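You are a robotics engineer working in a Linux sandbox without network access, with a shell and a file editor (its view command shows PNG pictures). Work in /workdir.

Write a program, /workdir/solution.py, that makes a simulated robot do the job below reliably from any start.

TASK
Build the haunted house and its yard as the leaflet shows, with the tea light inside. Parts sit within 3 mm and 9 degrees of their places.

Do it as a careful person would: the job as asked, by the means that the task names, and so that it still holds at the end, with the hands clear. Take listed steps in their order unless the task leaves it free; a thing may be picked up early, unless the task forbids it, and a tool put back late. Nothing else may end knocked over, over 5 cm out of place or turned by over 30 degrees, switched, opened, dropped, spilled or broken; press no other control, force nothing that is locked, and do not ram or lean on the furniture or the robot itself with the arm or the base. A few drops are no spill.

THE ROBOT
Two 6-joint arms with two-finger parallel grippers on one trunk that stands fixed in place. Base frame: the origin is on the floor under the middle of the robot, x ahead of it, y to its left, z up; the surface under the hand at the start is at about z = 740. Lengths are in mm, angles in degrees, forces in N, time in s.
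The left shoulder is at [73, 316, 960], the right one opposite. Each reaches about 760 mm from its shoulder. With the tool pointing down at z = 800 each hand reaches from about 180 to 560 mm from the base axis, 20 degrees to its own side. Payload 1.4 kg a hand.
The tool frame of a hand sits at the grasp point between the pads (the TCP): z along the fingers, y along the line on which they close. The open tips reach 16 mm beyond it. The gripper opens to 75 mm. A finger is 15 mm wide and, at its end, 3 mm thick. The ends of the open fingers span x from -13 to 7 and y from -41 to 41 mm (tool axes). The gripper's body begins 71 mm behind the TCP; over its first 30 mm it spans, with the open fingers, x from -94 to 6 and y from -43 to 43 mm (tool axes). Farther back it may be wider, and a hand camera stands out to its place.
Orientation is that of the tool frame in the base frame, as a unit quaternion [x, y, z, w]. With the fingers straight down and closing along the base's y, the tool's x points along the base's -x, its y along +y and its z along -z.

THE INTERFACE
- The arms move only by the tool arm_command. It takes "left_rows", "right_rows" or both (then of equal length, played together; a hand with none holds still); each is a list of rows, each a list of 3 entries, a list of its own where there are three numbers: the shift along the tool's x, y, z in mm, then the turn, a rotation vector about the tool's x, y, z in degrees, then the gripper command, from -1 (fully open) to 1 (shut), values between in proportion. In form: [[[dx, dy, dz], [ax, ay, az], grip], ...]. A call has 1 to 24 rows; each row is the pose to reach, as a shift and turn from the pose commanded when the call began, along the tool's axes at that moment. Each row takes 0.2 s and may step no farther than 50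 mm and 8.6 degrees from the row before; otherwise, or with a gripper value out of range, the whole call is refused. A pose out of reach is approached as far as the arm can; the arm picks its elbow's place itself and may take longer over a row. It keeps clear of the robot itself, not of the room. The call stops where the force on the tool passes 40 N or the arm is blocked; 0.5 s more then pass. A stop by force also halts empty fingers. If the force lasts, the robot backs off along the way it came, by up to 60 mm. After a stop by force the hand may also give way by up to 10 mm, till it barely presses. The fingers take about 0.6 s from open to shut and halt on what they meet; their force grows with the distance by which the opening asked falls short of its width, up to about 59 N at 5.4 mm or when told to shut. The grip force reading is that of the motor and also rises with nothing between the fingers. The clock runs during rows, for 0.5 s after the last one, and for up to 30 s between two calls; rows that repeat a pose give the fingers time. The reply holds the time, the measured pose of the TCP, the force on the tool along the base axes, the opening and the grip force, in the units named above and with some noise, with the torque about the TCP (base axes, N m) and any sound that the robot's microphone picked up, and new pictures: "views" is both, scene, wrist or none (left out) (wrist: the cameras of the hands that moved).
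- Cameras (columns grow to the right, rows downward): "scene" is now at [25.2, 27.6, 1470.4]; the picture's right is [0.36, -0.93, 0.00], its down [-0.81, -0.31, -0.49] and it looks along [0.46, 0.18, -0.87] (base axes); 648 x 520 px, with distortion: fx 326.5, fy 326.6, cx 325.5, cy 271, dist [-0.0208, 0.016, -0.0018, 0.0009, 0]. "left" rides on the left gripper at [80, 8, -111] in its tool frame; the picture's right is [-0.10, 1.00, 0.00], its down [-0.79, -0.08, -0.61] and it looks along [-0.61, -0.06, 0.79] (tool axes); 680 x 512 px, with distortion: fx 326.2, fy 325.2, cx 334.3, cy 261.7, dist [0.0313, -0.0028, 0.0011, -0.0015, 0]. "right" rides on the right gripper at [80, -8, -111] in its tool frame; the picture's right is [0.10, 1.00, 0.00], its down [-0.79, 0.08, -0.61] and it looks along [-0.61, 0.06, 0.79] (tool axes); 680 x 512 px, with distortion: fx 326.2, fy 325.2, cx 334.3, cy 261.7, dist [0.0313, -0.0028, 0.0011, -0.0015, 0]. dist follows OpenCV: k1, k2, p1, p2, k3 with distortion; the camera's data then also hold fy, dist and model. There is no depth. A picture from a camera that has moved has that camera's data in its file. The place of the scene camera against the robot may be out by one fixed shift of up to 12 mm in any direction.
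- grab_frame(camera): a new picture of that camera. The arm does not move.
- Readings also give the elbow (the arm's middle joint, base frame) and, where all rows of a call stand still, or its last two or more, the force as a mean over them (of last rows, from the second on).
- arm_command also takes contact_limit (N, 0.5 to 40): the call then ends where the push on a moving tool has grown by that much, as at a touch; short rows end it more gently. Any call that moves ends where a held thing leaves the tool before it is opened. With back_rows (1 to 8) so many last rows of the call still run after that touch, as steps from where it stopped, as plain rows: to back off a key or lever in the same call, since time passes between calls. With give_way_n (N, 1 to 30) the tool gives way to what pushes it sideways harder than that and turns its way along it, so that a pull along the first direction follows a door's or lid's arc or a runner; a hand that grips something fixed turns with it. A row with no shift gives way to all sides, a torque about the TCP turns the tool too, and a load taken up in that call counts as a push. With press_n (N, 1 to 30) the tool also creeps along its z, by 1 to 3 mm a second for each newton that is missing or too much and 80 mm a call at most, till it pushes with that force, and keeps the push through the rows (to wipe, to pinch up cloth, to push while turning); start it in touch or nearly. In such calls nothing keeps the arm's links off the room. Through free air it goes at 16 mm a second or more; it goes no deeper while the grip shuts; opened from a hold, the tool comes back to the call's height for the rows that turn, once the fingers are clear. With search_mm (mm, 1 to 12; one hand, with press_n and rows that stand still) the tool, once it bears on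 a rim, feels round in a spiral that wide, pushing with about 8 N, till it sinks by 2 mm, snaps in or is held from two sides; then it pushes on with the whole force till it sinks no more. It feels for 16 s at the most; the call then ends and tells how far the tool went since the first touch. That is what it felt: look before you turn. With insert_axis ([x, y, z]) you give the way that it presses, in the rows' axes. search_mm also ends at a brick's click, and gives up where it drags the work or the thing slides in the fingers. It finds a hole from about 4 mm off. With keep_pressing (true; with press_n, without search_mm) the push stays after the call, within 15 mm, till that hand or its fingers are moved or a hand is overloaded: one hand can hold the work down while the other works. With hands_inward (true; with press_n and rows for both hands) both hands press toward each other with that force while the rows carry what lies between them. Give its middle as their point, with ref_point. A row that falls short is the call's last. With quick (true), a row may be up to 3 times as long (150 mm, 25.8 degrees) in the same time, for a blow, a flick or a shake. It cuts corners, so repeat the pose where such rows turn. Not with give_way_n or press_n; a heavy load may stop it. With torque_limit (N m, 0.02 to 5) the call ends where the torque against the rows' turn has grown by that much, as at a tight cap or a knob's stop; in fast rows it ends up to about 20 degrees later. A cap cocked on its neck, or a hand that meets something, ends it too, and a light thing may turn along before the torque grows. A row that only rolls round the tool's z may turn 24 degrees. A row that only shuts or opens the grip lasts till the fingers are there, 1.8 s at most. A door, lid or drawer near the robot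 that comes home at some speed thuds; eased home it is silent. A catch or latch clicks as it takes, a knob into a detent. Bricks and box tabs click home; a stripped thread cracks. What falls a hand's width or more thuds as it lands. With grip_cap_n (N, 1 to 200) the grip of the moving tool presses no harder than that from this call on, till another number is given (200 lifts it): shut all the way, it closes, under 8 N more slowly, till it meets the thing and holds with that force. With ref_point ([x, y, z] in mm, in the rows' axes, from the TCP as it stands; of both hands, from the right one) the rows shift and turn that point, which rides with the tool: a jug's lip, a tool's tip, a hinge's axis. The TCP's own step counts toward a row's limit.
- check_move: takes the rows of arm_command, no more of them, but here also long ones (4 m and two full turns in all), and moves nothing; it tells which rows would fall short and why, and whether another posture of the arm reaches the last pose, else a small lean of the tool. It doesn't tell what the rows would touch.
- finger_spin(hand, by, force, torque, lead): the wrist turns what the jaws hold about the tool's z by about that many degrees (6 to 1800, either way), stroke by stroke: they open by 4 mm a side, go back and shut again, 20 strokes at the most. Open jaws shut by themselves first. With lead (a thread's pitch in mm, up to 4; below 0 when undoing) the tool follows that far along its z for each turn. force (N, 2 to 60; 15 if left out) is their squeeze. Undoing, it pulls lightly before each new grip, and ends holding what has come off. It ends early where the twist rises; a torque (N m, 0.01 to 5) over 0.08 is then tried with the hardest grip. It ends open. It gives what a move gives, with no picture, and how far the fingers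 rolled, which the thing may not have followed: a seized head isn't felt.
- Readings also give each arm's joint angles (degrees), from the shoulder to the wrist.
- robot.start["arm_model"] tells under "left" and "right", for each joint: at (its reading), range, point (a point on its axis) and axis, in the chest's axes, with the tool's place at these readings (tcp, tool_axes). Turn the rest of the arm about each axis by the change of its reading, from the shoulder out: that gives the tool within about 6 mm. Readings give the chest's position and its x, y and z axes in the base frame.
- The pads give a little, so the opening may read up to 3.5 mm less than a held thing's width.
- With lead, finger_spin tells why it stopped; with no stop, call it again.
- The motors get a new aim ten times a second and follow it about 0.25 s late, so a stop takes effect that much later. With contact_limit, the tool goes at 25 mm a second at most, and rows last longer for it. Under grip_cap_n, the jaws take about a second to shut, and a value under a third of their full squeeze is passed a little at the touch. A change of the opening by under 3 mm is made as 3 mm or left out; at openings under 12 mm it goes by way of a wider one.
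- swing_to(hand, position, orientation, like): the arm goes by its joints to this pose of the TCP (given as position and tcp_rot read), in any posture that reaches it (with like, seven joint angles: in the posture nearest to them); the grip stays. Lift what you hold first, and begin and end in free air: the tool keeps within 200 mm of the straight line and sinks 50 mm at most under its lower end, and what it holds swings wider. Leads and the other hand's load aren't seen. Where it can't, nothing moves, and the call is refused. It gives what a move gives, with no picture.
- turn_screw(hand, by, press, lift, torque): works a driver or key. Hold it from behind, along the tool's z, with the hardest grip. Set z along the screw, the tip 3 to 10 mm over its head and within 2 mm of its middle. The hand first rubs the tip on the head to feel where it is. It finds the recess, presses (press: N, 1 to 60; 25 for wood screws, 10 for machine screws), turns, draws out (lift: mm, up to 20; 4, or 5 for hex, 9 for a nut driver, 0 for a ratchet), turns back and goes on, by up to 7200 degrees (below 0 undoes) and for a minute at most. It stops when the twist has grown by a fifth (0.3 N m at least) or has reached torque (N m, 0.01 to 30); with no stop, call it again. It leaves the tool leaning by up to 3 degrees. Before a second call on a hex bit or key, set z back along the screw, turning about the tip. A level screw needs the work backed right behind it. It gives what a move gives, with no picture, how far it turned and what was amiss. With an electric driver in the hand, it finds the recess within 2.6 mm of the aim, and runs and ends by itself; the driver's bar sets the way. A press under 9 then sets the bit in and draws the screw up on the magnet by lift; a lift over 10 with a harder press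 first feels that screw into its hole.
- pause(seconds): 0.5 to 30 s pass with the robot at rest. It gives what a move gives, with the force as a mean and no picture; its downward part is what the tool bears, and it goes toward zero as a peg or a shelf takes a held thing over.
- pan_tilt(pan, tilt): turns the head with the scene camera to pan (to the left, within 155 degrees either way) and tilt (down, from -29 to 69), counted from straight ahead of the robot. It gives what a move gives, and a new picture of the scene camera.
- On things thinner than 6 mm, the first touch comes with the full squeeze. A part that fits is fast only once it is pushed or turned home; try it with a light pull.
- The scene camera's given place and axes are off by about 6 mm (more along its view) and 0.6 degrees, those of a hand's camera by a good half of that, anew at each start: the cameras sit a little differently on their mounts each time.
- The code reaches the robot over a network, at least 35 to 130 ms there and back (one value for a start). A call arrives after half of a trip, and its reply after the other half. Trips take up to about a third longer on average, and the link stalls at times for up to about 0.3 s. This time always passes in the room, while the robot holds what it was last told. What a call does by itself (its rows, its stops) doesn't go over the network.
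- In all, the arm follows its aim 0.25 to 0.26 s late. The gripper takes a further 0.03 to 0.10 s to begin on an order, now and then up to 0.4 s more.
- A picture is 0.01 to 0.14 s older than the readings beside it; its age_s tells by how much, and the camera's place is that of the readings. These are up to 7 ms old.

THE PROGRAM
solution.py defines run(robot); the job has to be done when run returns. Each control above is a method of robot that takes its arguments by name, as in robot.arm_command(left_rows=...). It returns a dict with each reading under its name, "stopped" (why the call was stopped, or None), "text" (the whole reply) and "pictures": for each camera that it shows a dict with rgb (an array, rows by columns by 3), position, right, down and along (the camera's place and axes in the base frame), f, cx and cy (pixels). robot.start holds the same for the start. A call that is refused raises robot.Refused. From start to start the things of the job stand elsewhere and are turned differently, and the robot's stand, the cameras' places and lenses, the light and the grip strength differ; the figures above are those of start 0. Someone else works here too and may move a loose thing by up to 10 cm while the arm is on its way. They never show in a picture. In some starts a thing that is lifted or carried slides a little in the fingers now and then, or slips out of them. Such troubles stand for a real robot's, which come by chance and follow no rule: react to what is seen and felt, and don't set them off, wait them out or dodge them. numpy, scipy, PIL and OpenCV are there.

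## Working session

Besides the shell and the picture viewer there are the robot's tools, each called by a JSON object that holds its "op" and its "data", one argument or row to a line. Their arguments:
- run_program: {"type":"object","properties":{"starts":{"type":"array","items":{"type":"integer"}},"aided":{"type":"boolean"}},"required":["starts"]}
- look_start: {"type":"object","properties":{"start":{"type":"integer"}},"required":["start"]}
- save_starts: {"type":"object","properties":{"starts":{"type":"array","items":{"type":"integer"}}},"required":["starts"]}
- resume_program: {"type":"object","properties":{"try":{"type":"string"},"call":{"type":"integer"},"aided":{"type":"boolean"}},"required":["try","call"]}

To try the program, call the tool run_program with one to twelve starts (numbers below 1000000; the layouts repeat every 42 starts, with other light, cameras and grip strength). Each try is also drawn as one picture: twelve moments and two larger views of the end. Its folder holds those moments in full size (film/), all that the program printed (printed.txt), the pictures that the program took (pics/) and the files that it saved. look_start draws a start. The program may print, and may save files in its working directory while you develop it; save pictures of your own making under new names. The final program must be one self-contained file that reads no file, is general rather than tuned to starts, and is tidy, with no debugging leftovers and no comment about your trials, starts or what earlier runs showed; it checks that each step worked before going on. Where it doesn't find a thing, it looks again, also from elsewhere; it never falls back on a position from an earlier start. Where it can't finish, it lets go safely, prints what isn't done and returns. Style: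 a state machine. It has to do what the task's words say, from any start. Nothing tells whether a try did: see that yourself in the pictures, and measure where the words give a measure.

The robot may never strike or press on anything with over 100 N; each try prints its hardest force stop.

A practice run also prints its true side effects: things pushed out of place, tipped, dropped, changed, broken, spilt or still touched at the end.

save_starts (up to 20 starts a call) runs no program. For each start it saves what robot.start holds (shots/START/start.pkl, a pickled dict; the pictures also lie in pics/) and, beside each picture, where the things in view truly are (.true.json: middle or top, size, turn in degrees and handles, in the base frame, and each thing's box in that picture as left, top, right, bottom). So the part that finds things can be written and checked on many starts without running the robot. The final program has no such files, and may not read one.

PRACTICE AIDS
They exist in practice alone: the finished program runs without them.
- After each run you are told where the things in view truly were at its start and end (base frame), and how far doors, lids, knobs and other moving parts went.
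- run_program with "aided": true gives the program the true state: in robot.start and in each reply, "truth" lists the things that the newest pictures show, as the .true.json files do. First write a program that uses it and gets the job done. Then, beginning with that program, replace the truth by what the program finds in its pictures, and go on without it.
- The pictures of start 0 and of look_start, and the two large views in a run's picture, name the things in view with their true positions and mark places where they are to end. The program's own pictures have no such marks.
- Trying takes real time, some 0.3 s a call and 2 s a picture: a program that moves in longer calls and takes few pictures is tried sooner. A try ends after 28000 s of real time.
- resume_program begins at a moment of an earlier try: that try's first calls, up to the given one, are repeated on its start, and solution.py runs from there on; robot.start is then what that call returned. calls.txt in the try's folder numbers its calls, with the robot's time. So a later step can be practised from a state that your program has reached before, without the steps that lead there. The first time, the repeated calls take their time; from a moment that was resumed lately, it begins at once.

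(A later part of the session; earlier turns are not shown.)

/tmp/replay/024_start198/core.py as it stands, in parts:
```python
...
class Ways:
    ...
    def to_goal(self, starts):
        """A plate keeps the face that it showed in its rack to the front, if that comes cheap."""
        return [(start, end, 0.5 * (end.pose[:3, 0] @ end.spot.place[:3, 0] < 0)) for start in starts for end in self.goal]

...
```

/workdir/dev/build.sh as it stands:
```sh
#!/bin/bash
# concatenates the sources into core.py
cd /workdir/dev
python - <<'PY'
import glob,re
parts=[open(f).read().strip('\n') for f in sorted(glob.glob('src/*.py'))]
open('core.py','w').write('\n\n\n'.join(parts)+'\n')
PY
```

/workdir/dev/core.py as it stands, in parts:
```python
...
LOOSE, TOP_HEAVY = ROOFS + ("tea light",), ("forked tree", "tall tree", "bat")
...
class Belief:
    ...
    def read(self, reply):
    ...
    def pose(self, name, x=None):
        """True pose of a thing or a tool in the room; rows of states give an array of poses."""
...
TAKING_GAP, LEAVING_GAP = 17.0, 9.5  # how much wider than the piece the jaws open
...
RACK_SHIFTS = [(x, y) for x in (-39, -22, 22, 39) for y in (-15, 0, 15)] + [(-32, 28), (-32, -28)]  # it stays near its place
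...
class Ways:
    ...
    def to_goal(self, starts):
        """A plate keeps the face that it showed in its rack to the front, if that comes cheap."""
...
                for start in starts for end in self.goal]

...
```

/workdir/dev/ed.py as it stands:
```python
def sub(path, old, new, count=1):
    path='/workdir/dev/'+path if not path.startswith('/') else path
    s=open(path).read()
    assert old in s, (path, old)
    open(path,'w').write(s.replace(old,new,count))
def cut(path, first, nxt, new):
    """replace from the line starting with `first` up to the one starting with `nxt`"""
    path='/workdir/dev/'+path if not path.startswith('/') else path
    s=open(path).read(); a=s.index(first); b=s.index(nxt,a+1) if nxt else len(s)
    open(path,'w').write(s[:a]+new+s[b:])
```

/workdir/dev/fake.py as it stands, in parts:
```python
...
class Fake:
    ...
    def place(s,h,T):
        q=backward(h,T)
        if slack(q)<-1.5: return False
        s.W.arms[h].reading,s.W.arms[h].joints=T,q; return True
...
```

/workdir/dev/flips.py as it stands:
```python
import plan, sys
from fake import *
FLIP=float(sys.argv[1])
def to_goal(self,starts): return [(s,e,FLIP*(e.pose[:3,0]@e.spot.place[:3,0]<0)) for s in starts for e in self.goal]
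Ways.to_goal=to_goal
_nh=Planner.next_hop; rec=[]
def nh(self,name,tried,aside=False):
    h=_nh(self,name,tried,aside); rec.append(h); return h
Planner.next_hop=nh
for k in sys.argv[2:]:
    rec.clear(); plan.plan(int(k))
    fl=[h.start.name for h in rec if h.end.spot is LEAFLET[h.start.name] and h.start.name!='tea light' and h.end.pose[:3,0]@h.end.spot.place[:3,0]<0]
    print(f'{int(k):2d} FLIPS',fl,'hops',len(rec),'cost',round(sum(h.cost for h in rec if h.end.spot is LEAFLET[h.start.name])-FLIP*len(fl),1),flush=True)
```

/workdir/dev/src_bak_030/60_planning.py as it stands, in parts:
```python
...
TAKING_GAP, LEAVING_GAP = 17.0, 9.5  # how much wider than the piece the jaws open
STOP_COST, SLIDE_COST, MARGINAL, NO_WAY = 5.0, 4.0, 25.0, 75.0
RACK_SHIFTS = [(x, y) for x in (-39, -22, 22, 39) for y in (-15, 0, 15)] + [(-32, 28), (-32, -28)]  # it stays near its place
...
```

```bash
cd /workdir/dev; pkill -f flips.py; cat ../solution.py; python3 - <<'E'
from ed import *
s=open('src/60_planning.py').read()
if 'FLIP_COST' not in s:
    sub('src/60_planning.py','STOP_COST, SLIDE_COST, MARGINAL, NO_WAY = 5.0, 4.0, 25.0, 75.0','STOP_COST, SLIDE_COST, FLIP_COST, MARGINAL, NO_WAY = 5.0, 4.0, 4.0, 25.0, 75.0')
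    sub('src/60_planning.py','''        return [(start, end, 0.5 * (end.pose[:3, 0] @ end.spot.place[:3, 0] < 0)) for start in starts for end in self.goal]''','''        return [(start, end, FLIP_COST * (self.name not in LOOSE and end.pose[:3, 0] @ end.spot.place[:3, 0] < 0))
                for start in starts for end in self.goal]''')
E
./build.sh; grep -n "FLIP_COST" core.py; for r in 336 356 363 367; do echo == $r; grep -E "hop pumpkin|GLANCE.*pumpkin|INSERT pumpkin" ../runs/030_start$r/log.txt | cut -c1-170; done
```

```text
import sys; sys.path.insert(0,'/workdir/dev')
from harness import *
def run(robot):
    drive(robot, None, 1650)
1435:STOP_COST, SLIDE_COST, FLIP_COST, MARGINAL, NO_WAY = 5.0, 4.0, 4.0, 25.0, 75.0
1561:        return [(start, end, FLIP_COST * (self.name not in LOOSE and end.pose[:3, 0] @ end.spot.place[:3, 0] < 0))
== 336
 709.9 #437   hop pumpkin right grasp 15 cost 5.0 to stop base [70.0 -96.0]
 741.1 #455   GLANCE land pumpkin aim [0.0 -2.0] read [3.6 0.1 -1.7] seen [3.1 -1.8 -2.3] state [3.0 1.7 6.0 15.9 -0.1 0.4]
 746.3 #461   GLANCE land pumpkin aim [-1.2 -1.6] read [0.2 -1.1 -1.4] seen [0.4 -2.3 -1.9] state [0.4 2.2 6.3 15.8 -0.5 0.3]
 750.4 #464   GLANCE press_home pumpkin aim [-1.2 -1.6] read [-0.3 1.0 -9.5] seen [-1.6 -0.1 -9.0] state [-1.6 0.1 -1.3 0.9 0.1 0.5]
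 750.4 #464   INSERT pumpkin right slot manner -1 OK 14s
 755.9 #468   hop pumpkin left grasp 14 cost 0.0 to place
 786.8 #486   GLANCE land pumpkin aim [0.0 -2.0] read [-0.5 0.3 0.6] seen [-1.9 -0.3 -0.5] state [-2.0 0.2 7.8 16.7 0.9 0.5]
 790.8 #491   GLANCE land pumpkin aim [1.3 -2.6] read [1.0 -1.3 -0.2] seen [-0.4 -1.6 -1.8] state [-0.4 1.5 6.5 16.0 0.7 0.1]
 794.5 #494   GLANCE press_home pumpkin aim [1.3 -2.6] read [2.2 -0.5 0.5] seen [-0.1 -0.2 -0.9] state [-0.1 0.2 6.8 1.0 0.3 -0.3]
 798.5 #497   GLANCE press_home pumpkin aim [1.3 -2.6] read [2.4 -0.7 0.5] seen [-0.3 -0.3 -0.9] state [-0.3 0.3 6.9 0.4 0.5 0.2]
 802.6 #500   GLANCE press_home pumpkin aim [1.3 -2.6] read [2.4 -0.8 0.8] seen [-0.3 -0.6 -0.9] state [-0.3 0.6 6.8 0.5 0.3 0.5]
 802.6 #500   INSERT pumpkin left slot manner -1 FAIL 20s
 811.3 #509   GLANCE land pumpkin aim [1.3 -2.6] read [1.7 -1.8 0.5] seen [0.7 -2.7 0.2] state [0.7 2.6 8.4 15.8 -0.0 -0.3]
 814.7 #512   GLANCE hook pumpkin aim [1.3 -2.6] read [1.0 1.4 -0.1] seen [-0.5 -1.0 -1.5] state [-0.5 0.9 6.8 16.7 1.2 0.5]
 818.5 #515   GLANCE press_home pumpkin aim [1.3 -2.6] read [1.6 0.4 -6.2] seen [-0.3 0.0 -7.8] state [-0.3 -0.0 -0.1 1.0 0.1 -0.2]
 818.5 #515   INSERT pumpkin left slot manner -1 OK 12s
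== 356
 773.1 #508   hop pumpkin right grasp 48 cost 3.0 to place
 794.4 #522   GLANCE land pumpkin aim [0.0 -2.0] read [1.1 -2.2 -0.3] seen [2.6 -2.2 -0.5] state [2.6 -2.1 7.8 -16.7 -0.3 -0.2]
 798.5 #527   GLANCE land pumpkin aim [-1.7 -1.9] read [-0.7 -3.6 -0.1] seen [1.5 -3.8 -0.6] state [1.5 -3.7 7.7 -16.8 -0.1 -0.1]
 802.0 #530   GLANCE hook pumpkin aim [-1.7 -1.9] read [0.9 1.1 -0.9] seen [3.6 1.8 -0.1] state [3.6 1.9 8.2 -16.0 -0.2 -0.3]
 802.0 #530   INSERT pumpkin right slot manner 1 FAIL 11s
 809.1 #538   GLANCE land pumpkin aim [-1.7 -1.9] read [-2.4 -3.8 -1.2] seen [-2.7 -3.9 -0.7] state [-2.6 -3.8 7.5 -16.5 0.0 0.4]
 812.8 #542   GLANCE land pumpkin aim [0.1 -1.1] read [0.2 -1.8 -1.5] seen [0.2 -1.7 -0.8] state [0.2 -1.6 7.5 -16.7 -0.3 -0.3]
 816.4 #545   GLANCE hook pumpkin aim [0.1 -1.1] read [0.8 0.3 -3.2] seen [-0.1 -1.0 -1.8] state [-0.1 -0.9 6.4 -17.2 0.4 0.0]
 820.4 #548   GLANCE press_home pumpkin aim [0.1 -1.1] read [0.6 0.3 -8.0] seen [-0.0 -0.4 -8.0] state [-0.0 -0.4 -0.2 -0.8 1.1 0.1]
 820.4 #548   INSERT pumpkin right slot manner 1 OK 15s
== 363
 746.2 #475   hop pumpkin right grasp 15 cost 5.0 to stop base [70.0 -96.0]
 770.8 #493   GLANCE land pumpkin aim [0.0 -2.0] read [0.9 -0.9 0.4] seen [-0.1 -0.3 -0.5] state [-0.1 0.2 7.7 14.5 0.0 0.9]
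 774.3 #496   GLANCE hook pumpkin aim [0.0 -2.0] read [1.1 1.6 -1.0] seen [1.4 -0.3 -1.5] state [1.4 0.2 6.7 16.2 -0.4 0.4]
 778.2 #499   GLANCE press_home pumpkin aim [0.0 -2.0] read [-0.4 0.5 -7.2] seen [-0.3 0.3 -8.2] state [-0.3 -0.3 -0.5 0.7 -0.4 0.6]
 778.2 #499   INSERT pumpkin right slot manner -1 OK 13s
 783.4 #503   hop pumpkin left grasp 14 cost 0.0 to place
 810.1 #520   GLANCE land pumpkin aim [0.0 -2.0] read [-1.5 -0.7 -0.6] seen [-2.0 1.1 -1.0] state [-1.9 -1.1 7.1 14.2 1.2 -0.6]
 813.6 #523   GLANCE hook pumpkin aim [0.0 -2.0] read [-1.6 1.9 -0.9] seen [-2.6 1.4 -1.1] state [-2.6 -1.5 7.1 16.2 1.3 0.3]
 817.5 #526   GLANCE press_home pumpkin aim [0.0 -2.0] read [-0.8 2.2 -0.7] seen [-2.8 1.8 -1.2] state [-2.8 -1.8 6.6 1.6 1.4 -0.1]
 821.6 #529   GLANCE press_home pumpkin aim [0.0 -2.0] read [-0.6 1.7 -0.8] seen [-3.1 1.4 -0.8] state [-3.1 -1.4 7.0 1.1 1.0 0.4]
 821.6 #529   INSERT pumpkin left slot manner -1 FAIL 15s
 829.5 #537   GLANCE land pumpkin aim [0.0 -2.0] read [-0.9 -1.5 -0.8] seen [-1.2 -1.2 -1.7] state [-1.2 1.1 6.6 15.9 0.6 -0.4]
 833.2 #540   GLANCE press_home pumpkin aim [0.0 -2.0] read [1.5 1.2 -7.7] seen [-1.0 -0.3 -8.4] state [-0.9 0.3 -0.7 1.7 0.4 -0.6]
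 833.2 #540   INSERT pumpkin left slot manner -1 OK 7s
== 367
 779.6 #505   hop pumpkin right grasp 14 cost 0.0 to place
 813.0 #524   GLANCE land pumpkin aim [0.0 -2.0] read [2.2 -1.9 -0.9] seen [1.5 -1.7 -1.0] state [1.5 1.6 7.3 15.7 -0.2 0.1]
 816.9 #527   GLANCE hook pumpkin aim [0.0 -2.0] read [2.3 0.2 -1.6] seen [2.4 -1.1 -1.2] state [2.4 1.0 7.1 16.7 -1.0 0.8]
 820.9 #530   GLANCE hook pumpkin aim [0.0 -2.0] read [2.8 1.5 -1.8] seen [2.2 -1.0 -1.3] state [2.2 0.9 7.0 17.0 -0.9 0.9]
 825.4 #533   GLANCE press_home pumpkin aim [0.0 -2.0] read [2.8 1.4 -1.6] seen [0.7 0.8 -1.2] state [0.7 -0.8 6.5 0.0 -0.2 -0.5]
 829.9 #536   GLANCE press_home pumpkin aim [0.0 -2.0] read [2.5 0.2 -1.4] seen [1.0 0.9 -1.3] state [1.0 -0.9 6.3 -0.9 -0.6 0.3]
 834.4 #539   GLANCE press_home pumpkin aim [0.0 -2.0] read [2.9 0.2 -1.1] seen [0.7 0.9 -1.3] state [0.7 -0.9 6.3 -1.0 -0.4 0.3]
 834.4 #539   INSERT pumpkin right slot manner -1 FAIL 28s
 845.1 #549   GLANCE land pumpkin aim [0.0 -2.0] read [1.6 -1.7 -1.6] seen [1.1 -1.8 -1.2] state [1.2 1.7 7.1 15.5 -0.2 -0.2]
 849.0 #552   GLANCE hook pumpkin aim [0.0 -2.0] read [2.1 0.6 -2.3] seen [1.3 0.3 -1.8] state [1.3 -0.4 6.4 15.3 -0.5 -0.0]
 853.4 #555   GLANCE press_home pumpkin aim [0.0 -2.0] read [2.4 -0.1 -2.0] seen [0.9 1.0 -1.9] state [0.9 -1.0 5.8 -0.3 -0.2 -0.1]
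 858.0 #558   GLANCE press_home pumpkin aim [0.0 -2.0] read [3.0 1.0 -1.9] seen [-0.2 0.5 -1.6] state [-0.2 -0.5 6.0 -0.6 0.6 0.5]
 862.5 #561   GLANCE press_home pumpkin aim [0.0 -2.0] read [2.4 -0.0 -2.1] seen [0.1 0.2 -1.9] state [0.1 -0.2 5.8 -0.4 0.3 0.7]
 862.5 #561   INSERT pumpkin right slot manner -1 FAIL 23s
 871.0 #569   GLANCE land pumpkin aim [0.0 -2.0] read [1.5 -2.3 -1.5] seen [0.6 -1.3 -1.2] state [0.6 1.2 7.1 15.1 0.2 -0.1]
 874.9 #572   GLANCE hook pumpkin aim [0.0 -2.0] read [0.1 0.6 -3.0] seen [-0.5 -0.3 -2.4] state [-0.5 0.2 5.8 15.5 0.4 0.1]
 879.2 #575   GLANCE press_home pumpkin aim [0.0 -2.0] read [0.8 1.4 -8.6] seen [-0.7 0.1 -8.2] state [-0.7 -0.1 -0.5 0.8 0.2 -0.3]
 879.2 #575   INSERT pumpkin right slot manner -1 OK 12s
```

```bash
cd /workdir; ls; cat solution.py; cd dev; ls; cat build.sh; wc -l src/*.py core.py
```

```text
dev
pics
runs
shots
solution.py
start0
tmp
import sys; sys.path.insert(0,'/workdir/dev')
from harness import *
def run(robot):
    drive(robot, None, 1650)
__pycache__
arm0.py
basefit.py
basegeo.npy
build.sh
calfit.py
core.py
dr.py
ed.py
exp.py
exp_hook.py
exp_roof.py
exptab.py
f1.py
f2.py
fake.py
fence.py
fing.py
fing2.py
fing3.py
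flat.py
flat2.py
flat3.py
flat4.py
flips.py
fric.py
fric2.py
fric3.py
gl.py
h_doubt.py
harness.py
hk.py
hk2.py
hooks.py
hov.py
ia.py
ins.py
kin.py
kinfit.py
laps.py
lay
lay.py
lg
load.py
m1.py
m10.py
m11.py
m12.py
m13.py
m14.py
m2.py
m20.py
m21.py
m22.py
m3.py
m4.py
m5.py
m6.py
m7.py
m8.py
m9.py
mont.py
mount_left.npy
mount_right.npy
o1.py
ortho.py
plan.py
pre.pkl
reach.py
reach2.py
reach3.py
replay.py
runs.py
sec.py
shapes.py
show.py
smoke.py
src
src_bak_020
src_bak_021
src_bak_022
src_bak_024
src_bak_025
src_bak_026
src_bak_027
src_bak_030
steps.py
stub.py
t_cal.py
t_scene.py
vis0.py
why.py
#!/bin/bash
# concatenates the sources into core.py
cd /workdir/dev
python - <<'PY'
import glob,re
parts=[open(f).read().strip('\n') for f in sorted(glob.glob('src/*.py'))]
open('core.py','w').write('\n\n\n'.join(parts)+'\n')
PY
   178 src/10_geometry.py
   175 src/20_models.py
    96 src/25_bodies.py
   134 src/28_kit.py
   157 src/30_belief.py
   193 src/35_room.py
   202 src/40_vision.py
   137 src/45_eyes.py
   141 src/50_moving.py
   342 src/60_planning.py
   214 src/65_finding.py
   423 src/70_skills.py
   267 src/80_job.py
  2680 core.py
  5339 total
```

```bash
cd /workdir/dev; ./build.sh; sed -n 1,700p core.py
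```

```text
"""Builds the haunted house and its yard from the kit, in the leaflet's order, with the tea light inside.

The pieces' outlines are fitted to the pictures; one Kalman filter learns from these fits where the things
are and how the arms' readings err. One hand takes each piece and leads it into its joint, while the other
hand's camera watches. `Job`, at the end of the file, is the state machine.
"""

import copy
import itertools
import math
from collections import Counter
from contextlib import suppress
from dataclasses import dataclass, replace
from enum import Enum, auto
from functools import cached_property, lru_cache

import cv2
import numpy as np
from scipy.sparse.csgraph import dijkstra
from scipy.spatial import ConvexHull
from scipy.spatial.transform import Rotation

# --------------------------------------------------------------------------
# Poses (4 x 4 matrices; mm and degrees)
# --------------------------------------------------------------------------


def turn(axis, degrees):
    """Turn about a coordinate axis; an array of angles gives an array of poses."""
    angle = np.radians(degrees)
    i, j = (axis + 1) % 3, (axis + 2) % 3
    T = np.zeros(np.shape(angle) + (4, 4))
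    T[..., axis, axis] = T[..., 3, 3] = 1
    T[..., i, i] = T[..., j, j] = np.cos(angle)
    T[..., j, i] = np.sin(angle)
    T[..., i, j] = -T[..., j, i]
    return T


def shift(x=0.0, y=0.0, z=0.0):
    T = np.eye(4)
    T[:3, 3] = x, y, z
    return T


def twist(v):
    """Pose from a shift and a rotation vector (six numbers, or rows of six)."""
    v = np.asarray(v, float)
    T = np.zeros(v.shape[:-1] + (4, 4))
    if v.ndim == 1:
        T[:3, :3] = cv2.Rodrigues(np.radians(v[3:]))[0]
    else:
        T[:, :3, :3] = Rotation.from_rotvec(v[:, 3:], degrees=True).as_matrix()
    T[..., :3, 3] = v[..., :3]
    T[..., 3, 3] = 1
    return T


def untwist(T):
    vector = Rotation.from_matrix(T[..., :3, :3]).as_rotvec(degrees=True)
    return np.concatenate([T[..., :3, 3], vector], -1)


inv = np.linalg.inv


def apply(T, points):
    """Points (n, 3) moved by a pose, or by each of an array of poses."""
    return np.asarray(points, float) @ np.swapaxes(T[..., :3, :3], -1, -2) + T[..., None, :3, 3]


def norm(v):
    return np.linalg.norm(v, axis=-1)


def unit(v):
    return v / np.maximum(norm(v), 1e-9)[..., None]


def gap(A, B):
    """Distance and angle between two poses."""
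    d = untwist(inv(A) @ B)
    return norm(d[..., :3]), norm(d[..., 3:])


def heading(T):
    return math.degrees(math.atan2(T[1, 0], T[0, 0]))


def tilt_of(T):
    return math.degrees(math.acos(min(1.0, T[2, 2])))


def flat(x, y, z, yaw):
    return shift(x, y, z) @ turn(2, yaw)


# --------------------------------------------------------------------------
# The robot
# --------------------------------------------------------------------------

SIDE = {"left": 1.0, "right": -1.0}
OTHER = {"left": "right", "right": "left"}
SHOULDER = np.array([60.0, 300.0, 960.0])
SHOULDER_OUT, UPPER_ARM, FOREARM, ELBOW_OUT, WRIST = 20.0, 264.0, 245.0, 60.0, 73.7
HAND = np.array([44.1, 0.0, 166.5])
JOINT_RANGE = np.array([[-148, 173], [-88, 118], [2, 175], [-88, 88], [2, 178], [-118, 118.0]])
FULL_OPENING = 75.0
DOWN = turn(1, 180)


def links(hand, q):
    """Frames of the six joints and of the tool, for one posture or rows of them."""
    s, q = SIDE[hand], np.asarray(q, float)
    steps = (shift(*SHOULDER * (1, s, 1)) @ turn(2, -s * q[..., 0]),
             shift(x=SHOULDER_OUT) @ turn(1, q[..., 1]),
             shift(z=UPPER_ARM) @ turn(1, q[..., 2]),
             shift(-ELBOW_OUT, 0, FOREARM) @ turn(1, q[..., 3]),
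             shift(z=WRIST) @ turn(0, s * (90 - q[..., 4])),
             turn(2, -s * q[..., 5]),
             shift(*HAND))
    frames = [steps[0]]
    for step in steps[1:]:
        frames.append(frames[-1] @ step)
    return frames


def forward(hand, q):
    return links(hand, q)[-1]


def backward(hand, T):
    """Joint angles for a tool pose or an array of them; NaN where it is too far."""
    s = SIDE[hand]
    wrist = T[..., :3, 3] - T[..., :3, 0] * HAND[0] - T[..., :3, 2] * HAND[2] - SHOULDER * (1, s, 1)
    azimuth = np.arctan2(wrist[..., 1], wrist[..., 0])
    cos, sin = np.cos(azimuth), np.sin(azimuth)
    sideways = cos[..., None] * T[..., 1, :3] - sin[..., None] * T[..., 0, :3]
    pitch = np.arctan2(cos * T[..., 0, 2] + sin * T[..., 1, 2], T[..., 2, 2]) % (2 * math.pi)
    lean, roll = np.arcsin(np.clip(-sideways[..., 2], -1, 1)), np.arctan2(sideways[..., 0], sideways[..., 1])
    out = np.hypot(wrist[..., 0], wrist[..., 1]) - SHOULDER_OUT - WRIST * np.sin(pitch)
    up = wrist[..., 2] - WRIST * np.cos(pitch)
    fore = math.hypot(FOREARM, ELBOW_OUT)
    cosine = (out**2 + up**2 - UPPER_ARM**2 - fore**2) / (2 * UPPER_ARM * fore)
    bend = np.arccos(np.where(abs(cosine) <= 1, cosine, np.nan))
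    shoulder = np.arctan2(out, up) - np.arctan2(fore * np.sin(bend), UPPER_ARM + fore * cosine)
    elbow = bend + math.atan2(ELBOW_OUT, FOREARM)
    return np.degrees(np.stack([-s * azimuth, shoulder, elbow, pitch - shoulder - elbow, math.pi / 2 - s * lean, -s * roll], -1))


def drawn_in(hand, T, distance):
    """A tool pose, shifted toward the shoulder."""
    return shift(*distance * unit(SHOULDER * (1, SIDE[hand], 1) - apply(T, [-HAND])[0])) @ T


def posture_of(hand, T):
    """Joint angles for a pose that the arm has taken, even at its very limit."""
    return next(q for q in (backward(hand, drawn_in(hand, T, short)) for short in range(0, 200, 2)) if not np.isnan(q).any())


def slack(q):
    """Degrees left to the nearest joint stop, or half the millimetres to a stretched arm; negative out of reach."""
    room = np.minimum(q - JOINT_RANGE[:, 0], JOINT_RANGE[:, 1] - q).min(-1)
    bend = q[..., 2] - math.degrees(math.atan2(ELBOW_OUT, FOREARM))
    return np.nan_to_num(np.minimum(room, (0.0196 * bend * abs(bend) - 1) / 2), nan=-90.0)


def hand_weight_torques(hand, q):
    """About the four joints that the hand's weight bends."""
    frames = links(hand, q)
    middle = apply(frames[-1], [(-35, 0, -110)])[..., 0, :]
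    axes = [frames[j][..., :3, 1] for j in (1, 2, 3)] + [-SIDE[hand] * frames[4][..., :3, 0]]
    return np.stack([(axis * np.cross(middle - frames[j + 1][..., :3, 3], (0, 0, -0.012))).sum(-1)
                     for j, axis in enumerate(axes)], -1)


def camera_mount(hand):
    return shift(80.4, 7.9 * SIDE[hand], -111.3) @ turn(2, 90 + 5.6 * SIDE[hand]) @ turn(0, -37.76)


# --------------------------------------------------------------------------
# The kit: every piece is a few extruded outlines
# --------------------------------------------------------------------------

TABLE_Z, BOARD, THICK, TAB, SLOT = 740.0, 12.0, 4.0, 7.7, 4.6


class Prism:
    """An outline with holes, extruded from `low` to `high` along the z of its frame.

    Cut edges are burnt dark. `face` tells how the faces look: "dark", "light" (lighter than
    anything seen in their holes), "lit" (lighter than all around), "painted" or "hidden".
    """

    CELL = 0.5

    def __init__(self, outline, low, high, face="painted", holes=(), frame=None, step=2.0, burnt=True):
        self.outline = np.asarray(outline, float)
        self.holes = [np.asarray(h, float)[::-1] for h in holes]
        self.low, self.high, self.face, self.burnt = low, high, face, burnt
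        self.frame = np.eye(4) if frame is None else frame
        rims = [self._rim(self.outline, step)] + [self._rim(h, 2.0) for h in self.holes]
        self.points, self.normals, self.lengths = (np.concatenate(x) for x in zip(*rims))
        self.in_hole = np.arange(len(self.points)) >= len(rims[0][0])
        self.box = np.array([np.r_[self.outline.min(0), low], np.r_[self.outline.max(0), high]])
        self.origin = self.box[0, :2] - 30
        size = np.int32((self.box[1, :2] + 30 - self.origin) / self.CELL)
        solid = np.zeros(size[::-1], np.uint8)
        cv2.fillPoly(solid, [np.int32(np.round((self.outline - self.origin) / self.CELL * 16))], 1, shift=4)
        self.field = self.CELL * (cv2.distanceTransform(1 - solid, cv2.DIST_L2, 5)
                                  - cv2.distanceTransform(solid, cv2.DIST_L2, 5) + solid)

    @staticmethod
    def _rim(corners, step):
        points, normals, lengths = [], [], []
        for a, b in zip(corners, np.roll(corners, -1, 0)):
            length = norm(b - a)
            if length < 1.2:
                continue
            along = (b - a) / length
            count = max(1, round((length - 1.5) / step))
            at = 0.75 + (np.arange(count) + 0.5) * (length - 1.5) / count
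            points += list(a + at[:, None] * along)
            normals += [(along[1], -along[0])] * count
            lengths += [length / count] * count
        return np.array(points), np.array(normals), np.array(lengths)

    def distance(self, points):
        """Signed distance of points given in the prism's frame."""
        cells = (points[..., :2] - self.origin) / self.CELL
        kept = np.clip(cells, 0, np.array(self.field.shape[::-1]) - 1.0)
        index = np.int32(kept + 0.5)
        side = self.field[index[..., 1], index[..., 0]] + 0.8 * self.CELL * norm(cells - kept)
        level = np.maximum(self.low - points[..., 2], points[..., 2] - self.high)
        return np.where((side > 0) & (level > 0), np.hypot(side, level), np.maximum(side, level))

    def hides(self, points, eye, margin):
        """Which of the points lie behind this prism, seen from the eye (all in its frame)."""
        first, last = ray_in_box(points, eye, self.box + [[-margin], [margin]])
        hit = np.flatnonzero(first < last)
        hidden = np.zeros(len(points), bool)
        at = first[hit, None] + (last - first)[hit, None] * np.linspace(0.02, 0.98, 16)
        probes = points[hit, None] + at[..., None] * (eye - points[hit])[:, None]
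        hidden[hit] = self.distance(probes).min(1) < margin
        return hidden

    def edges(self, eye):
        """Edges facing the eye: points, tangents, way to the brighter side, whether that is known, length."""
        facing = ((eye[:2] - self.points) * self.normals).sum(1) > 0
        out = np.c_[self.normals, np.zeros(len(facing))]
        along = np.cross((0, 0, 1.0), out)
        found = []
        for level, up in ((self.low, -1.0), (self.high, 1.0)):
            points = np.c_[self.points, np.full(len(facing), level)]
            if (eye[2] - level) * up <= 0:
                keep, bright, known = facing & ~self.in_hole, np.tile((0, 0, up), (len(out), 1)), self.burnt
            elif self.face == "dark":
                keep, bright, known = ~facing, out, True
            else:
                keep, bright = np.ones_like(facing), -out
                known = (facing & self.burnt) | (self.in_hole & (self.face == "light")) | (self.face == "lit")
            known = np.broadcast_to(known, keep.shape)
            found.append((points[keep], along[keep], bright[keep], known[keep], self.lengths[keep]))
        sides = unit(np.roll(self.outline, -1, 0) - self.outline) @ [[0, -1], [1, 0]]
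        before = np.roll(sides, 1, 0)
        sight = eye[:2] - self.outline
        convex = before[:, 0] * sides[:, 1] - before[:, 1] * sides[:, 0] > 0
        grazed = np.flatnonzero(convex & ((sight * sides).sum(1) * (sight * before).sum(1) < 0))
        count = max(3, round((self.high - self.low) / 2))
        for part in (np.arange(count) + 1) / (count + 1):
            n = len(grazed)
            found.append((np.c_[self.outline[grazed], np.full(n, self.low + part * (self.high - self.low))],
                          np.tile((0, 0, 1.0), (n, 1)), np.c_[(sides + before)[grazed], np.zeros(n)],
                          np.full(n, self.burnt), np.full(n, 2.0)))
        return [np.concatenate(x) for x in zip(*found)]


def ray_in_box(points, eye, box):
    """The stretch of each way from a point (0) to the eye (1) that lies in a box."""
    way = eye - points
    way = np.where(abs(way) < 1e-9, 1e-9, way)
    a, b = (box[0] - points) / way, (box[1] - points) / way
    return np.maximum(np.minimum(a, b).max(-1), 0), np.minimum(np.maximum(a, b).min(-1), 1)


def mirrored(half):
    """A closed outline from its right half, listed from the bottom up."""
    return list(half) + [(-x, z) for x, z in reversed(half) if x > 1e-6]


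def arc(x, y, rx, ry, first, last, count):
    return [(x + rx * math.cos(a), y + ry * math.sin(a)) for a in np.radians(np.linspace(first, last, count))]


def circle(x, y, r, count=24):
    return arc(x, y, r, r, 0, 360 - 360 / count, count)


def oblong(x, y, width, depth):
    return [(x + i * width / 2, y + j * depth / 2) for i, j in ((-1, -1), (1, -1), (1, 1), (-1, 1))]


def tab(half):
    return [(half - 1.5, 0), (half, 1.5), (half, TAB)]


def slit(x, mouth, end):
    """A cross-lap slit with a flared mouth, from left to right."""
    flare = mouth + math.copysign(2.3, end - mouth)
    return [(x - 3.6, mouth), (x - 2.3, flare), (x - 2.3, end), (x + 2.3, end), (x + 2.3, flare), (x + 3.6, mouth)]


def plate(outline, face="painted", holes=()):
    """An upright plate: x along it, y across it, z up from its foot."""
    return [Prism(outline, -THICK / 2, THICK / 2, face, holes, turn(0, 90))]


def gable(half_tab, holes):
    return plate(mirrored(tab(half_tab) + slit(42, TAB, 42.7) + [
        (54, TAB), (54, 77.7), (35.8, 93.9), (39.2, 97.7), (39, 99.8), (29.7, 108.1), (27.6, 108.2),
        (24.2, 104.2), (3.4, 122.7), (2.3, 120.7), (2.3, 110.7)]), holes=holes)


SHAPES = {
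    "wall": plate(mirrored(tab(19) + [(54, TAB), (54, 77.7)] + slit(42, 77.7, 42.4)[::-1])),
    "door gable": gable(23, [[(-10.7, 13.5), (10.7, 13.5)] + arc(0, 44.5, 10.7, 10.7, 0, 180, 7)]),
    "window gable": gable(15, [circle(0, 85.7, 9.2, 14)]),
    "ridge": plate([(-63.5, 0)] + slit(-52, 0, 10.8) + slit(32, 0, 10.8) + [(63.5, 0), (63.5, 39)]
                   + slit(52, 39, 27.2)[::-1]
                   + [p for x in (30.8, 16.5, 2.2, -12.1) for p in ((x + 4.3, 39), (x, 44.5), (x - 4.3, 39))]
                   + [(-26, 39), (-26, 56.6), (-23, 56.6), (-23, 63), (-47, 63), (-47, 56.6), (-44, 56.6),
                      (-44, 39), (-63.5, 39)]),
    "bat": plate(mirrored(slit(0, 0, 11.8)[3:] + [
        (8.3, 0), (11, 11.4), (19.4, 9.2), (23.4, 16), (31.8, 15), (36.8, 24.4), (28.2, 36.6), (16.4, 37.8),
        (9.2, 31.4), (7.2, 42), (3, 35.8)]), "dark"),
    "forked tree": plate(mirrored(tab(10) + [
        (15.5, TAB), (9.4, 20.5), (9.4, 57.5), (24, 77), (32, 83), (34.3, 86.5), (32, 89.5), (25, 87), (25, 109),
        (21, 111), (17.5, 109), (17, 80), (6.5, 65.5), (3.8, 65), (2.3, 62), (2.3, 37.5)]), "dark"),
    "tall tree": plate(mirrored(slit(0, 0, 30.5)[3:] + [
        (16.5, 0), (9.5, 16), (9.5, 68), (20, 79.5), (30, 81), (32, 84.5), (29.5, 87.5), (19, 85.5), (8.6, 76),
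        (6.4, 91), (19.3, 106.5), (18, 110.5), (14.7, 110.3), (5.6, 100), (3.6, 122)]), "dark"),
    "fence": plate(mirrored(tab(27.2) + [(36.5, TAB)] + [
        p for x in (32, 19.2, 6.4) for p in ((x + 4.5, 39), (x + 4.5, 40.7), (x, 46.7), (x - 4.5, 40.7), (x - 4.5, 39))])),
< truncated lines 344-371 >
... if kind in name)


def skin_of(kind):
    """Points on a piece's edges."""
    return np.concatenate([apply(prism.frame, np.c_[rim, np.full(len(rim), level)])
                           for prism in SHAPES[kind] for level in (prism.low, prism.high)
                           for rim in (prism.outline, prism.points[~prism.in_hole][::2])])


SKINS = {kind: skin_of(kind) for kind in SHAPES}


# --------------------------------------------------------------------------
# The room that the robot takes up
# --------------------------------------------------------------------------


class Hull:
    """A convex solid, given by its corners."""

    def __init__(self, corners, spacing):
        self.corners = np.array(corners, float)
        hull = ConvexHull(self.corners)
        self.planes = np.unique(hull.equations.round(4), axis=0)
        dense = []
        for a, b, c in self.corners[hull.simplices]:
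            n = int(max(norm(b - a), norm(c - a), norm(c - b)) * 3 / spacing) + 1
            dense += [a + (b - a) * i / n + (c - a) * j / n for i in range(n + 1) for j in range(n + 1 - i)]
        dense = np.array(dense)
        skin, far = list(self.corners), norm(dense[:, None] - self.corners).min(1)
        while far.max() > 0.7 * spacing:
            skin.append(dense[far.argmax()])
            far = np.minimum(far, norm(dense - skin[-1]))
        self.skin = np.array(skin)

    def distance(self, points):
        return (points @ self.planes[:, :3].T + self.planes[:, 3]).max(-1)

    def hides(self, points, eye, margin):
        here = points @ self.planes[:, :3].T + self.planes[:, 3] - margin
        there = self.planes[:, :3] @ eye + self.planes[:, 3] - margin
        cut = here / np.where(here == there, 1e-9, here - there)
        first = np.where(here > 0, np.where(there > 0, 2, cut), 0).max(1)
        return first < np.where((here <= 0) & (there > 0), cut, 1).min(1)


def block(x, y, z):
    return [(i, j, k) for i in x for j in y for k in z]


FINGER_CUTS = [block((-5, 6.5), (0, 2.5), (15.5,)), block((-25, 6.5), (0, 6), (-9,)),
               block((-73, 6.5), (0, 23), (-52,)), block((-94, 6.5), (0, 29), (-71,))]
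FINGER = [Hull(a + b, spacing) for a, b, spacing in zip(FINGER_CUTS, FINGER_CUTS[1:], (5, 9, 13))]
HOUSING = [Hull(block((-94, 6), (-46, 46), (-101, -66)), 14),
           Hull([(x, y, z) for x, y in circle(-44, 0, 36, 8) for z in (-175, -101)], 20)]
CAMERA_BOX = block((-15, 15), (-15, 15), (-28, 2))
CAMERA = {hand: [Hull(apply(camera_mount(hand), CAMERA_BOX), 12),
                 Hull(block((-10,), (-6, 8), (-140, -124)) + list(apply(camera_mount(hand), block((-8, 8), (-8, 8), (-14,)))), 16)]
          for hand in SIDE}


def hand_solids(hand, opening):
    """The hand's solids, each with its frame in the tool's."""
    jaws = [np.diag([1.0, side, 1, 1]) @ shift(y=opening / 2) for side in (1, -1)]
    return [(hull, jaw) for jaw in jaws for hull in FINGER] + [(hull, np.eye(4)) for hull in HOUSING + CAMERA[hand]]


@lru_cache(maxsize=64)
def hand_skin(hand, opening):
    return np.concatenate([apply(frame, hull.skin) for hull, frame in hand_solids(hand, opening)])


ARM_BALLS = ([(1, (0, 0, z), 42) for z in (0, 55, 110, 165, 215)] + [(2, (0, 0, 0), 55), (2, (-55, 0, 15), 55)]
             + [(2, (-60, 0, z), 42) for z in (70, 115, 160, 200)]
             + [(3, (0, 0, 0), 48), (3, (0, 0, 36), 48), (3, (-58, 0, 70), 44), (4, (0, 0, 0), 42)])  # link, middle, radius
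ARM_RADII = np.array([radius for _, _, radius in ARM_BALLS], float)
ARM_BERTHS = ARM_RADII + ([0] * 5 + [30] * 2 + [12] * 4 + [0] * 4)  # the robot keeps the other arm well off an elbow


def arm_balls(frames):
    return np.stack([apply(frames[link], [point])[..., 0, :] for link, point, _ in ARM_BALLS], -2)


# --------------------------------------------------------------------------
# The leaflet, and how each piece can be held
# --------------------------------------------------------------------------

TOP, RACK_DEPTH, RECESS_DEPTH = TABLE_Z + BOARD, 8.0, 8.0


@dataclass(eq=False)
class Spot:
    """Somewhere for a piece to sit."""
    board: str
    place: np.ndarray  # in the board's frame
    joint: str = "slot"  # or "lap", "pegs", "recess", "flat"
    stroke: float = TAB  # from where the piece first meets its mates to its place
    mates: tuple = ()


def rack_slots(rack, places):
    return {name: Spot(rack, flat(x, y, -RACK_DEPTH, yaw), "slot", RACK_DEPTH) for name, (x, y, yaw) in places.items()}


STOCK = rack_slots("left rack", {
    "door gable": (-68, 105, 0), "window gable": (68, 105, 0), "forked tree": (-60, 20, 0), "tall tree": (60, 20, 0),
    "left wall": (-68, -55, 0), "right wall": (68, -55, 0), "ridge": (-54.3, -120, 180), "bat": (80, -120, 0),
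}) | rack_slots("right rack", {
    "left gravestone": (-105, 30, 0), "ghost": (-35, 30, 0), "right gravestone": (30, 30, 0), "pumpkin": (98, 30, 0),
    "left fence": (-60, 100, 0), "right fence": (60, 100, 0)})

RACKS, WALLS, GABLES = ("left rack", "right rack"), ("left wall", "right wall"), ("window gable", "door gable")
BOARDS, LYING = ("base",) + RACKS, Spot(None, np.eye(4), "flat", 0)
ROOFS = ("left roof board", "right roof board")
LOOSE, TOP_HEAVY = ROOFS + ("tea light",), ("forked tree", "tall tree", "bat")
ON_SLOPE = turn(1, ROOF_SLOPE) @ shift(x=40.3)
LEAFLET = {  # in the order of its steps
    "tea light": Spot("base", flat(*HOUSE, -RECESS_DEPTH, 0), "recess", RECESS_DEPTH),
    "left wall": Spot("base", flat(-77, 42, -TAB, 90)),
    "right wall": Spot("base", flat(7, 42, -TAB, 90)),
    "window gable": Spot("base", flat(-35, 84, -TAB, 0), "lap", 70, WALLS),
    "door gable": Spot("base", flat(-35, 0, -TAB, 0), "lap", 70, WALLS),
    "ridge": Spot("base", flat(-35, 32, 92.2, -90), "lap", 22.8, GABLES),
    "left roof board": Spot("base", flat(*HOUSE, 118.7, 180) @ ON_SLOPE, "pegs", 7.0, GABLES),
    "right roof board": Spot("base", flat(*HOUSE, 118.7, 0) @ ON_SLOPE, "pegs", 7.0, GABLES),
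    "bat": Spot("base", flat(-35, -20, 107.6, 0), "lap", 23.6, ("ridge",)),
    "forked tree": Spot("base", flat(74, 55, -TAB, 0)),
    "tall tree": Spot("base", flat(74, 55, 0, 90), "lap", 57.3, ("forked tree",)),
    "left gravestone": Spot("base", flat(48, -18, -TAB, 0)),
    "right gravestone": Spot("base", flat(92, -18, -TAB, 0)),
    "pumpkin": Spot("base", flat(22, -58, -TAB, 0)),
    "ghost": Spot("base", flat(-85, -52, -TAB, 0)),
    "left fence": Spot("base", flat(-70, -96, -TAB, 0)),
    "right fence": Spot("base", flat(70, -96, -TAB, 0)),
}


def poses_at(spot, name):
    """The poses, in the board's frame, in which a piece sits rightly at a spot."""
    if kind_of(name) == "tea light":
        yaws = range(0, 360, 45)
    else:
        yaws = (0,) if spot is LEAFLET[name] and kind_of(name) in ("ridge", "roof board") else (0, 180)
    return [spot.place @ turn(2, yaw) for yaw in yaws]


def half_foot(name):
    """Half the length of the part of a plate that stands in a slot."""
    outline = SHAPES[kind_of(name)][0].outline
    return outline[outline[:, 1] < 3, 0].max()


FINGERTIP, PAD = 15.5, 5.0  # beyond the tool's point
PAD_PLACES = {  # where the middle of the pads may lie on each plate, the best first
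    "wall": [(0, 56)], "door gable": [(0, 95), (0, 75)], "window gable": [(0, 102), (0, 66)],
    "ridge": [(-10, 24), (10, 24)], "bat": [(-14, 26), (14, 26)], "forked tree": [(0, 48), (0, 56), (0, 36)],
    "tall tree": [(0, 88), (0, 98)], "fence": [(0, 29)], "ghost": [(0, 46), (0, 55), (0, 34)],
    "pumpkin": [(0, 30), (0, 35)], "gravestone": [(0, 31), (0, 38)],
}
EDGE_PLACES = {  # x, z, width
    "gravestone": (0, 27, 27.0), "forked tree": (0, 40, 18.8), "tall tree": (0, 55, 19.0), "ghost": (0, 23, 34.8),
    "ridge": (-35, 59.8, 24.0), "pumpkin": (0, 25, 50.0)}


@dataclass
class Grasp:
    pose: np.ndarray  # of the tool, in the piece's frame
    width: float
    cost: float


def face_grasps(pads):
    return [Grasp(shift(x, 0, z) @ turn(1, tilt) @ turn(2, flip) @ DOWN @ shift(z=-PAD), THICK, (tilt / 45)**2 + 0.2 * rank)
            for rank, (x, z) in enumerate(pads) for tilt in range(-70, 71, 10) for flip in (0, 180)]


def edge_grasps(kind, x, z, width):
    """Grasps of a narrow plate by its two edges, which let the hand lean out of the plate's plane."""
    grasps = [Grasp(flat(x, 0, z, 90) @ turn(1, tilt) @ turn(2, flip) @ DOWN @ shift(z=-PAD), width, 6 + (tilt / 60)**2)
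              for tilt in range(-60, 61, 15) for flip in (0, 180)]
    prism = SHAPES[kind][0]
    return [grasp for grasp in grasps
            if prism.distance(apply(inv(prism.frame) @ grasp.pose, hand_skin("left", width + 9))).min() > 2]


def side_grasps(x, y, lowest, sides, tilts):
    """Grasps of an upright block by its sides (closing direction: width), with the fingers above a level."""
    grasps = []
    for (yaw, width), tilt, flip in itertools.product(sides.items(), tilts, (0, 180)):
        pose = turn(1, tilt) @ turn(2, flip) @ DOWN @ shift(z=3 - FINGERTIP)
        depth = apply(pose, np.concatenate(FINGER_CUTS))[:, 2].min()
        if depth > -7:
            grasps.append(Grasp(flat(x, y, lowest - depth, yaw) @ pose, width, (tilt / 35)**2))
    return grasps


GRASPS = {kind: face_grasps(pads) for kind, pads in PAD_PLACES.items()}
for kind, place in EDGE_PLACES.items():
    GRASPS[kind] += edge_grasps(kind, *place)
GRASPS["roof board"] = side_grasps(1, 0, THICK + 1.5, {0: 24, 90: 26}, range(-50, 51, 10))
GRASPS["tea light"] = side_grasps(0, 0, RECESS_DEPTH + 0.5, dict.fromkeys(range(0, 180, 30), 38), range(-30, 31, 15))
GRASPS["base"] = (side_grasps(-84.2, 42, -6.5, {90: 59.6}, range(-50, 51, 10))
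                  + side_grasps(-35, 85.7, -6.5, {0: 48.6}, range(-50, 51, 10)))


def hooking(joint, side):
    """How a piece is led into a tight joint: it leans, so that one edge dips in, and is drawn against the far wall.

    Gives that edge in the piece's frame, the way to draw it along y, and the lean.
    """
    edge, draw, lean = {"slot": (2.0, 1, 16.0), "recess": (19.0, 1, 9.0), "pegs": (44.0, -1, 12.0)}[joint]
    return np.array([0, edge * side, 0]), draw * side, -lean * side


def leaning(edge, lean, offset):
    """A piece's pose, relative to its upright pose at the joint's mouth, when it leans about an edge."""
    return shift(*(edge + offset)) @ turn(0, lean) @ shift(*-edge)


# --------------------------------------------------------------------------
# What is known: one Kalman filter over the arms' errors and the things' poses
# --------------------------------------------------------------------------

ARM_ERRORS = {  # block: spread before anything is seen
    "stand": [2.5, 2.5, 1.5, 0.2, 0.2, 0.3],
    "zero": [0.7, 1.0, 1.0, 2.0, 2.0, 3.0],
    "gain": [0.15, 0.3, 0.2, 0.25, 0.25, 0.15],
    "sag": [0.1, 0.15, 0.4, 0.5],
    "wobble": [0.04, 0.04, 0.05, 0.15, 0.1, 0.12],
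    "mount": [2.3, 2.0, 4.5, 0.3, 0.3, 0.3],
}
MIDDLE_POSTURE = np.array([0, 40, 70, 60, 90, 0.0])
BACKLASH = 0.125


@dataclass
class Thing:
    kind: str
    parent: str  # a thing, a hand or None for the room
    nominal: np.ndarray


@dataclass
class ArmState:
    reading: np.ndarray = None
    joints: np.ndarray = None
    opening: float = FULL_OPENING
    play: float = 0.0  # how far the first joint's link trails its motor


class Belief:
    def __init__(self):
        self.blocks, self.x, self.P = {}, np.zeros(0), np.zeros((0, 0))
        self.things, self.keep_out = {}, []
        self.arms = {hand: ArmState() for hand in SIDE}
        for hand in SIDE:
            for block, spread in ARM_ERRORS.items():
                self.restart((hand, block), spread)
        self.restart(("scene", "mount"), [7, 7, 10, 0.6, 0.6, 0.6])

    def restart(self, key, spread):
        if key not in self.blocks:
            self.blocks[key] = np.arange(len(spread)) + len(self.x)
            self.x, self.P = np.pad(self.x, (0, len(spread))), np.pad(self.P, (0, len(spread)))
        at = self.blocks[key]
        self.x[at] = self.P[at] = self.P[:, at] = 0
        self.P[at, at] = np.square(spread)

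    def loosen(self, name, spread, frame=np.eye(4)):
        """Allow for a small move of a thing, along and about the axes of a frame within it."""
        at = self.blocks[name]
        moves = untwist(frame @ twist(0.01 * np.diag(spread)) @ inv(frame)) * 100
        self.P[np.ix_(at, at)] += moves.T @ moves

    def spread(self, name):
        at = self.blocks[name]
        return np.sqrt(self.P[at, at])

    def put(self, name, parent, pose, spread):
        """Believe a thing to be at a pose in its parent's frame."""
        self.things[name] = Thing(kind_of(name), parent, pose)
        self.restart(name, spread)

    def attach(self, name, parent, spread):
        self.put(name, parent, inv(self.pose(parent)) @ self.pose(name), spread)

    def children(self, parent):
        return [name for name, thing in self.things.items() if thing.parent == parent]

    def read(self, reply):
        for hand, arm in self.arms.items():
            if hand + "_position" not in reply:
                continue
            reading = shift(*reply[hand + "_position"])
            reading[:3, :3] = Rotation.from_quat(reply[hand + "_tcp_rot"]).as_matrix()
            joints = np.delete(np.array(reply[hand + "_joint angles"], float), 2)
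            if arm.joints is not None:
                self._follow(hand, joints - arm.joints)
            arm.reading, arm.joints = reading, joints
            arm.opening = reply[hand + "_grip_width"]

    def _follow(self, hand, moved):
        """A moving arm takes up its backlash and forgets its last small errors."""
        arm = self.arms[hand]
        arm.play = float(np.clip(arm.play - moved[0], -BACKLASH, BACKLASH))
        kept = np.exp(-np.maximum(abs(moved) - 0.1, 0) / 3 - max(norm(moved) - 0.2, 0) / 25)
        at = self.blocks[hand, "wobble"]
        self.x[at] *= kept
        self.P[at] *= kept[:, None]
        self.P[:, at] *= kept
        self.P[at, at] += (1 - kept**2) * np.square(ARM_ERRORS["wobble"])

    def joint_errors(self, hand, q, x, play):
        part = {block: x[..., self.blocks[hand, block]] for block in ARM_ERRORS}
        errors = part["zero"] + part["wobble"] + part["gain"] * np.radians(q - MIDDLE_POSTURE)
        errors[..., 0] += play
        errors[..., 1:5] += part["sag"] * hand_weight_torques(hand, q)
        return errors

    def stand(self, hand, x):
        shoulder = shift(*SHOULDER * (1, SIDE[hand], 1))
        return shoulder @ twist(x[..., self.blocks[hand, "stand"]]) @ inv(shoulder)

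    def correction(self, hand, q, x=None, play=0.0):
        """The pose that turns a tool reading at this posture into the tool's true pose."""
        x = self.x if x is None else x
        return self.stand(hand, x) @ forward(hand, q + self.joint_errors(hand, q, x, play)) @ inv(forward(hand, q))

    def tools(self, hand, postures):
```

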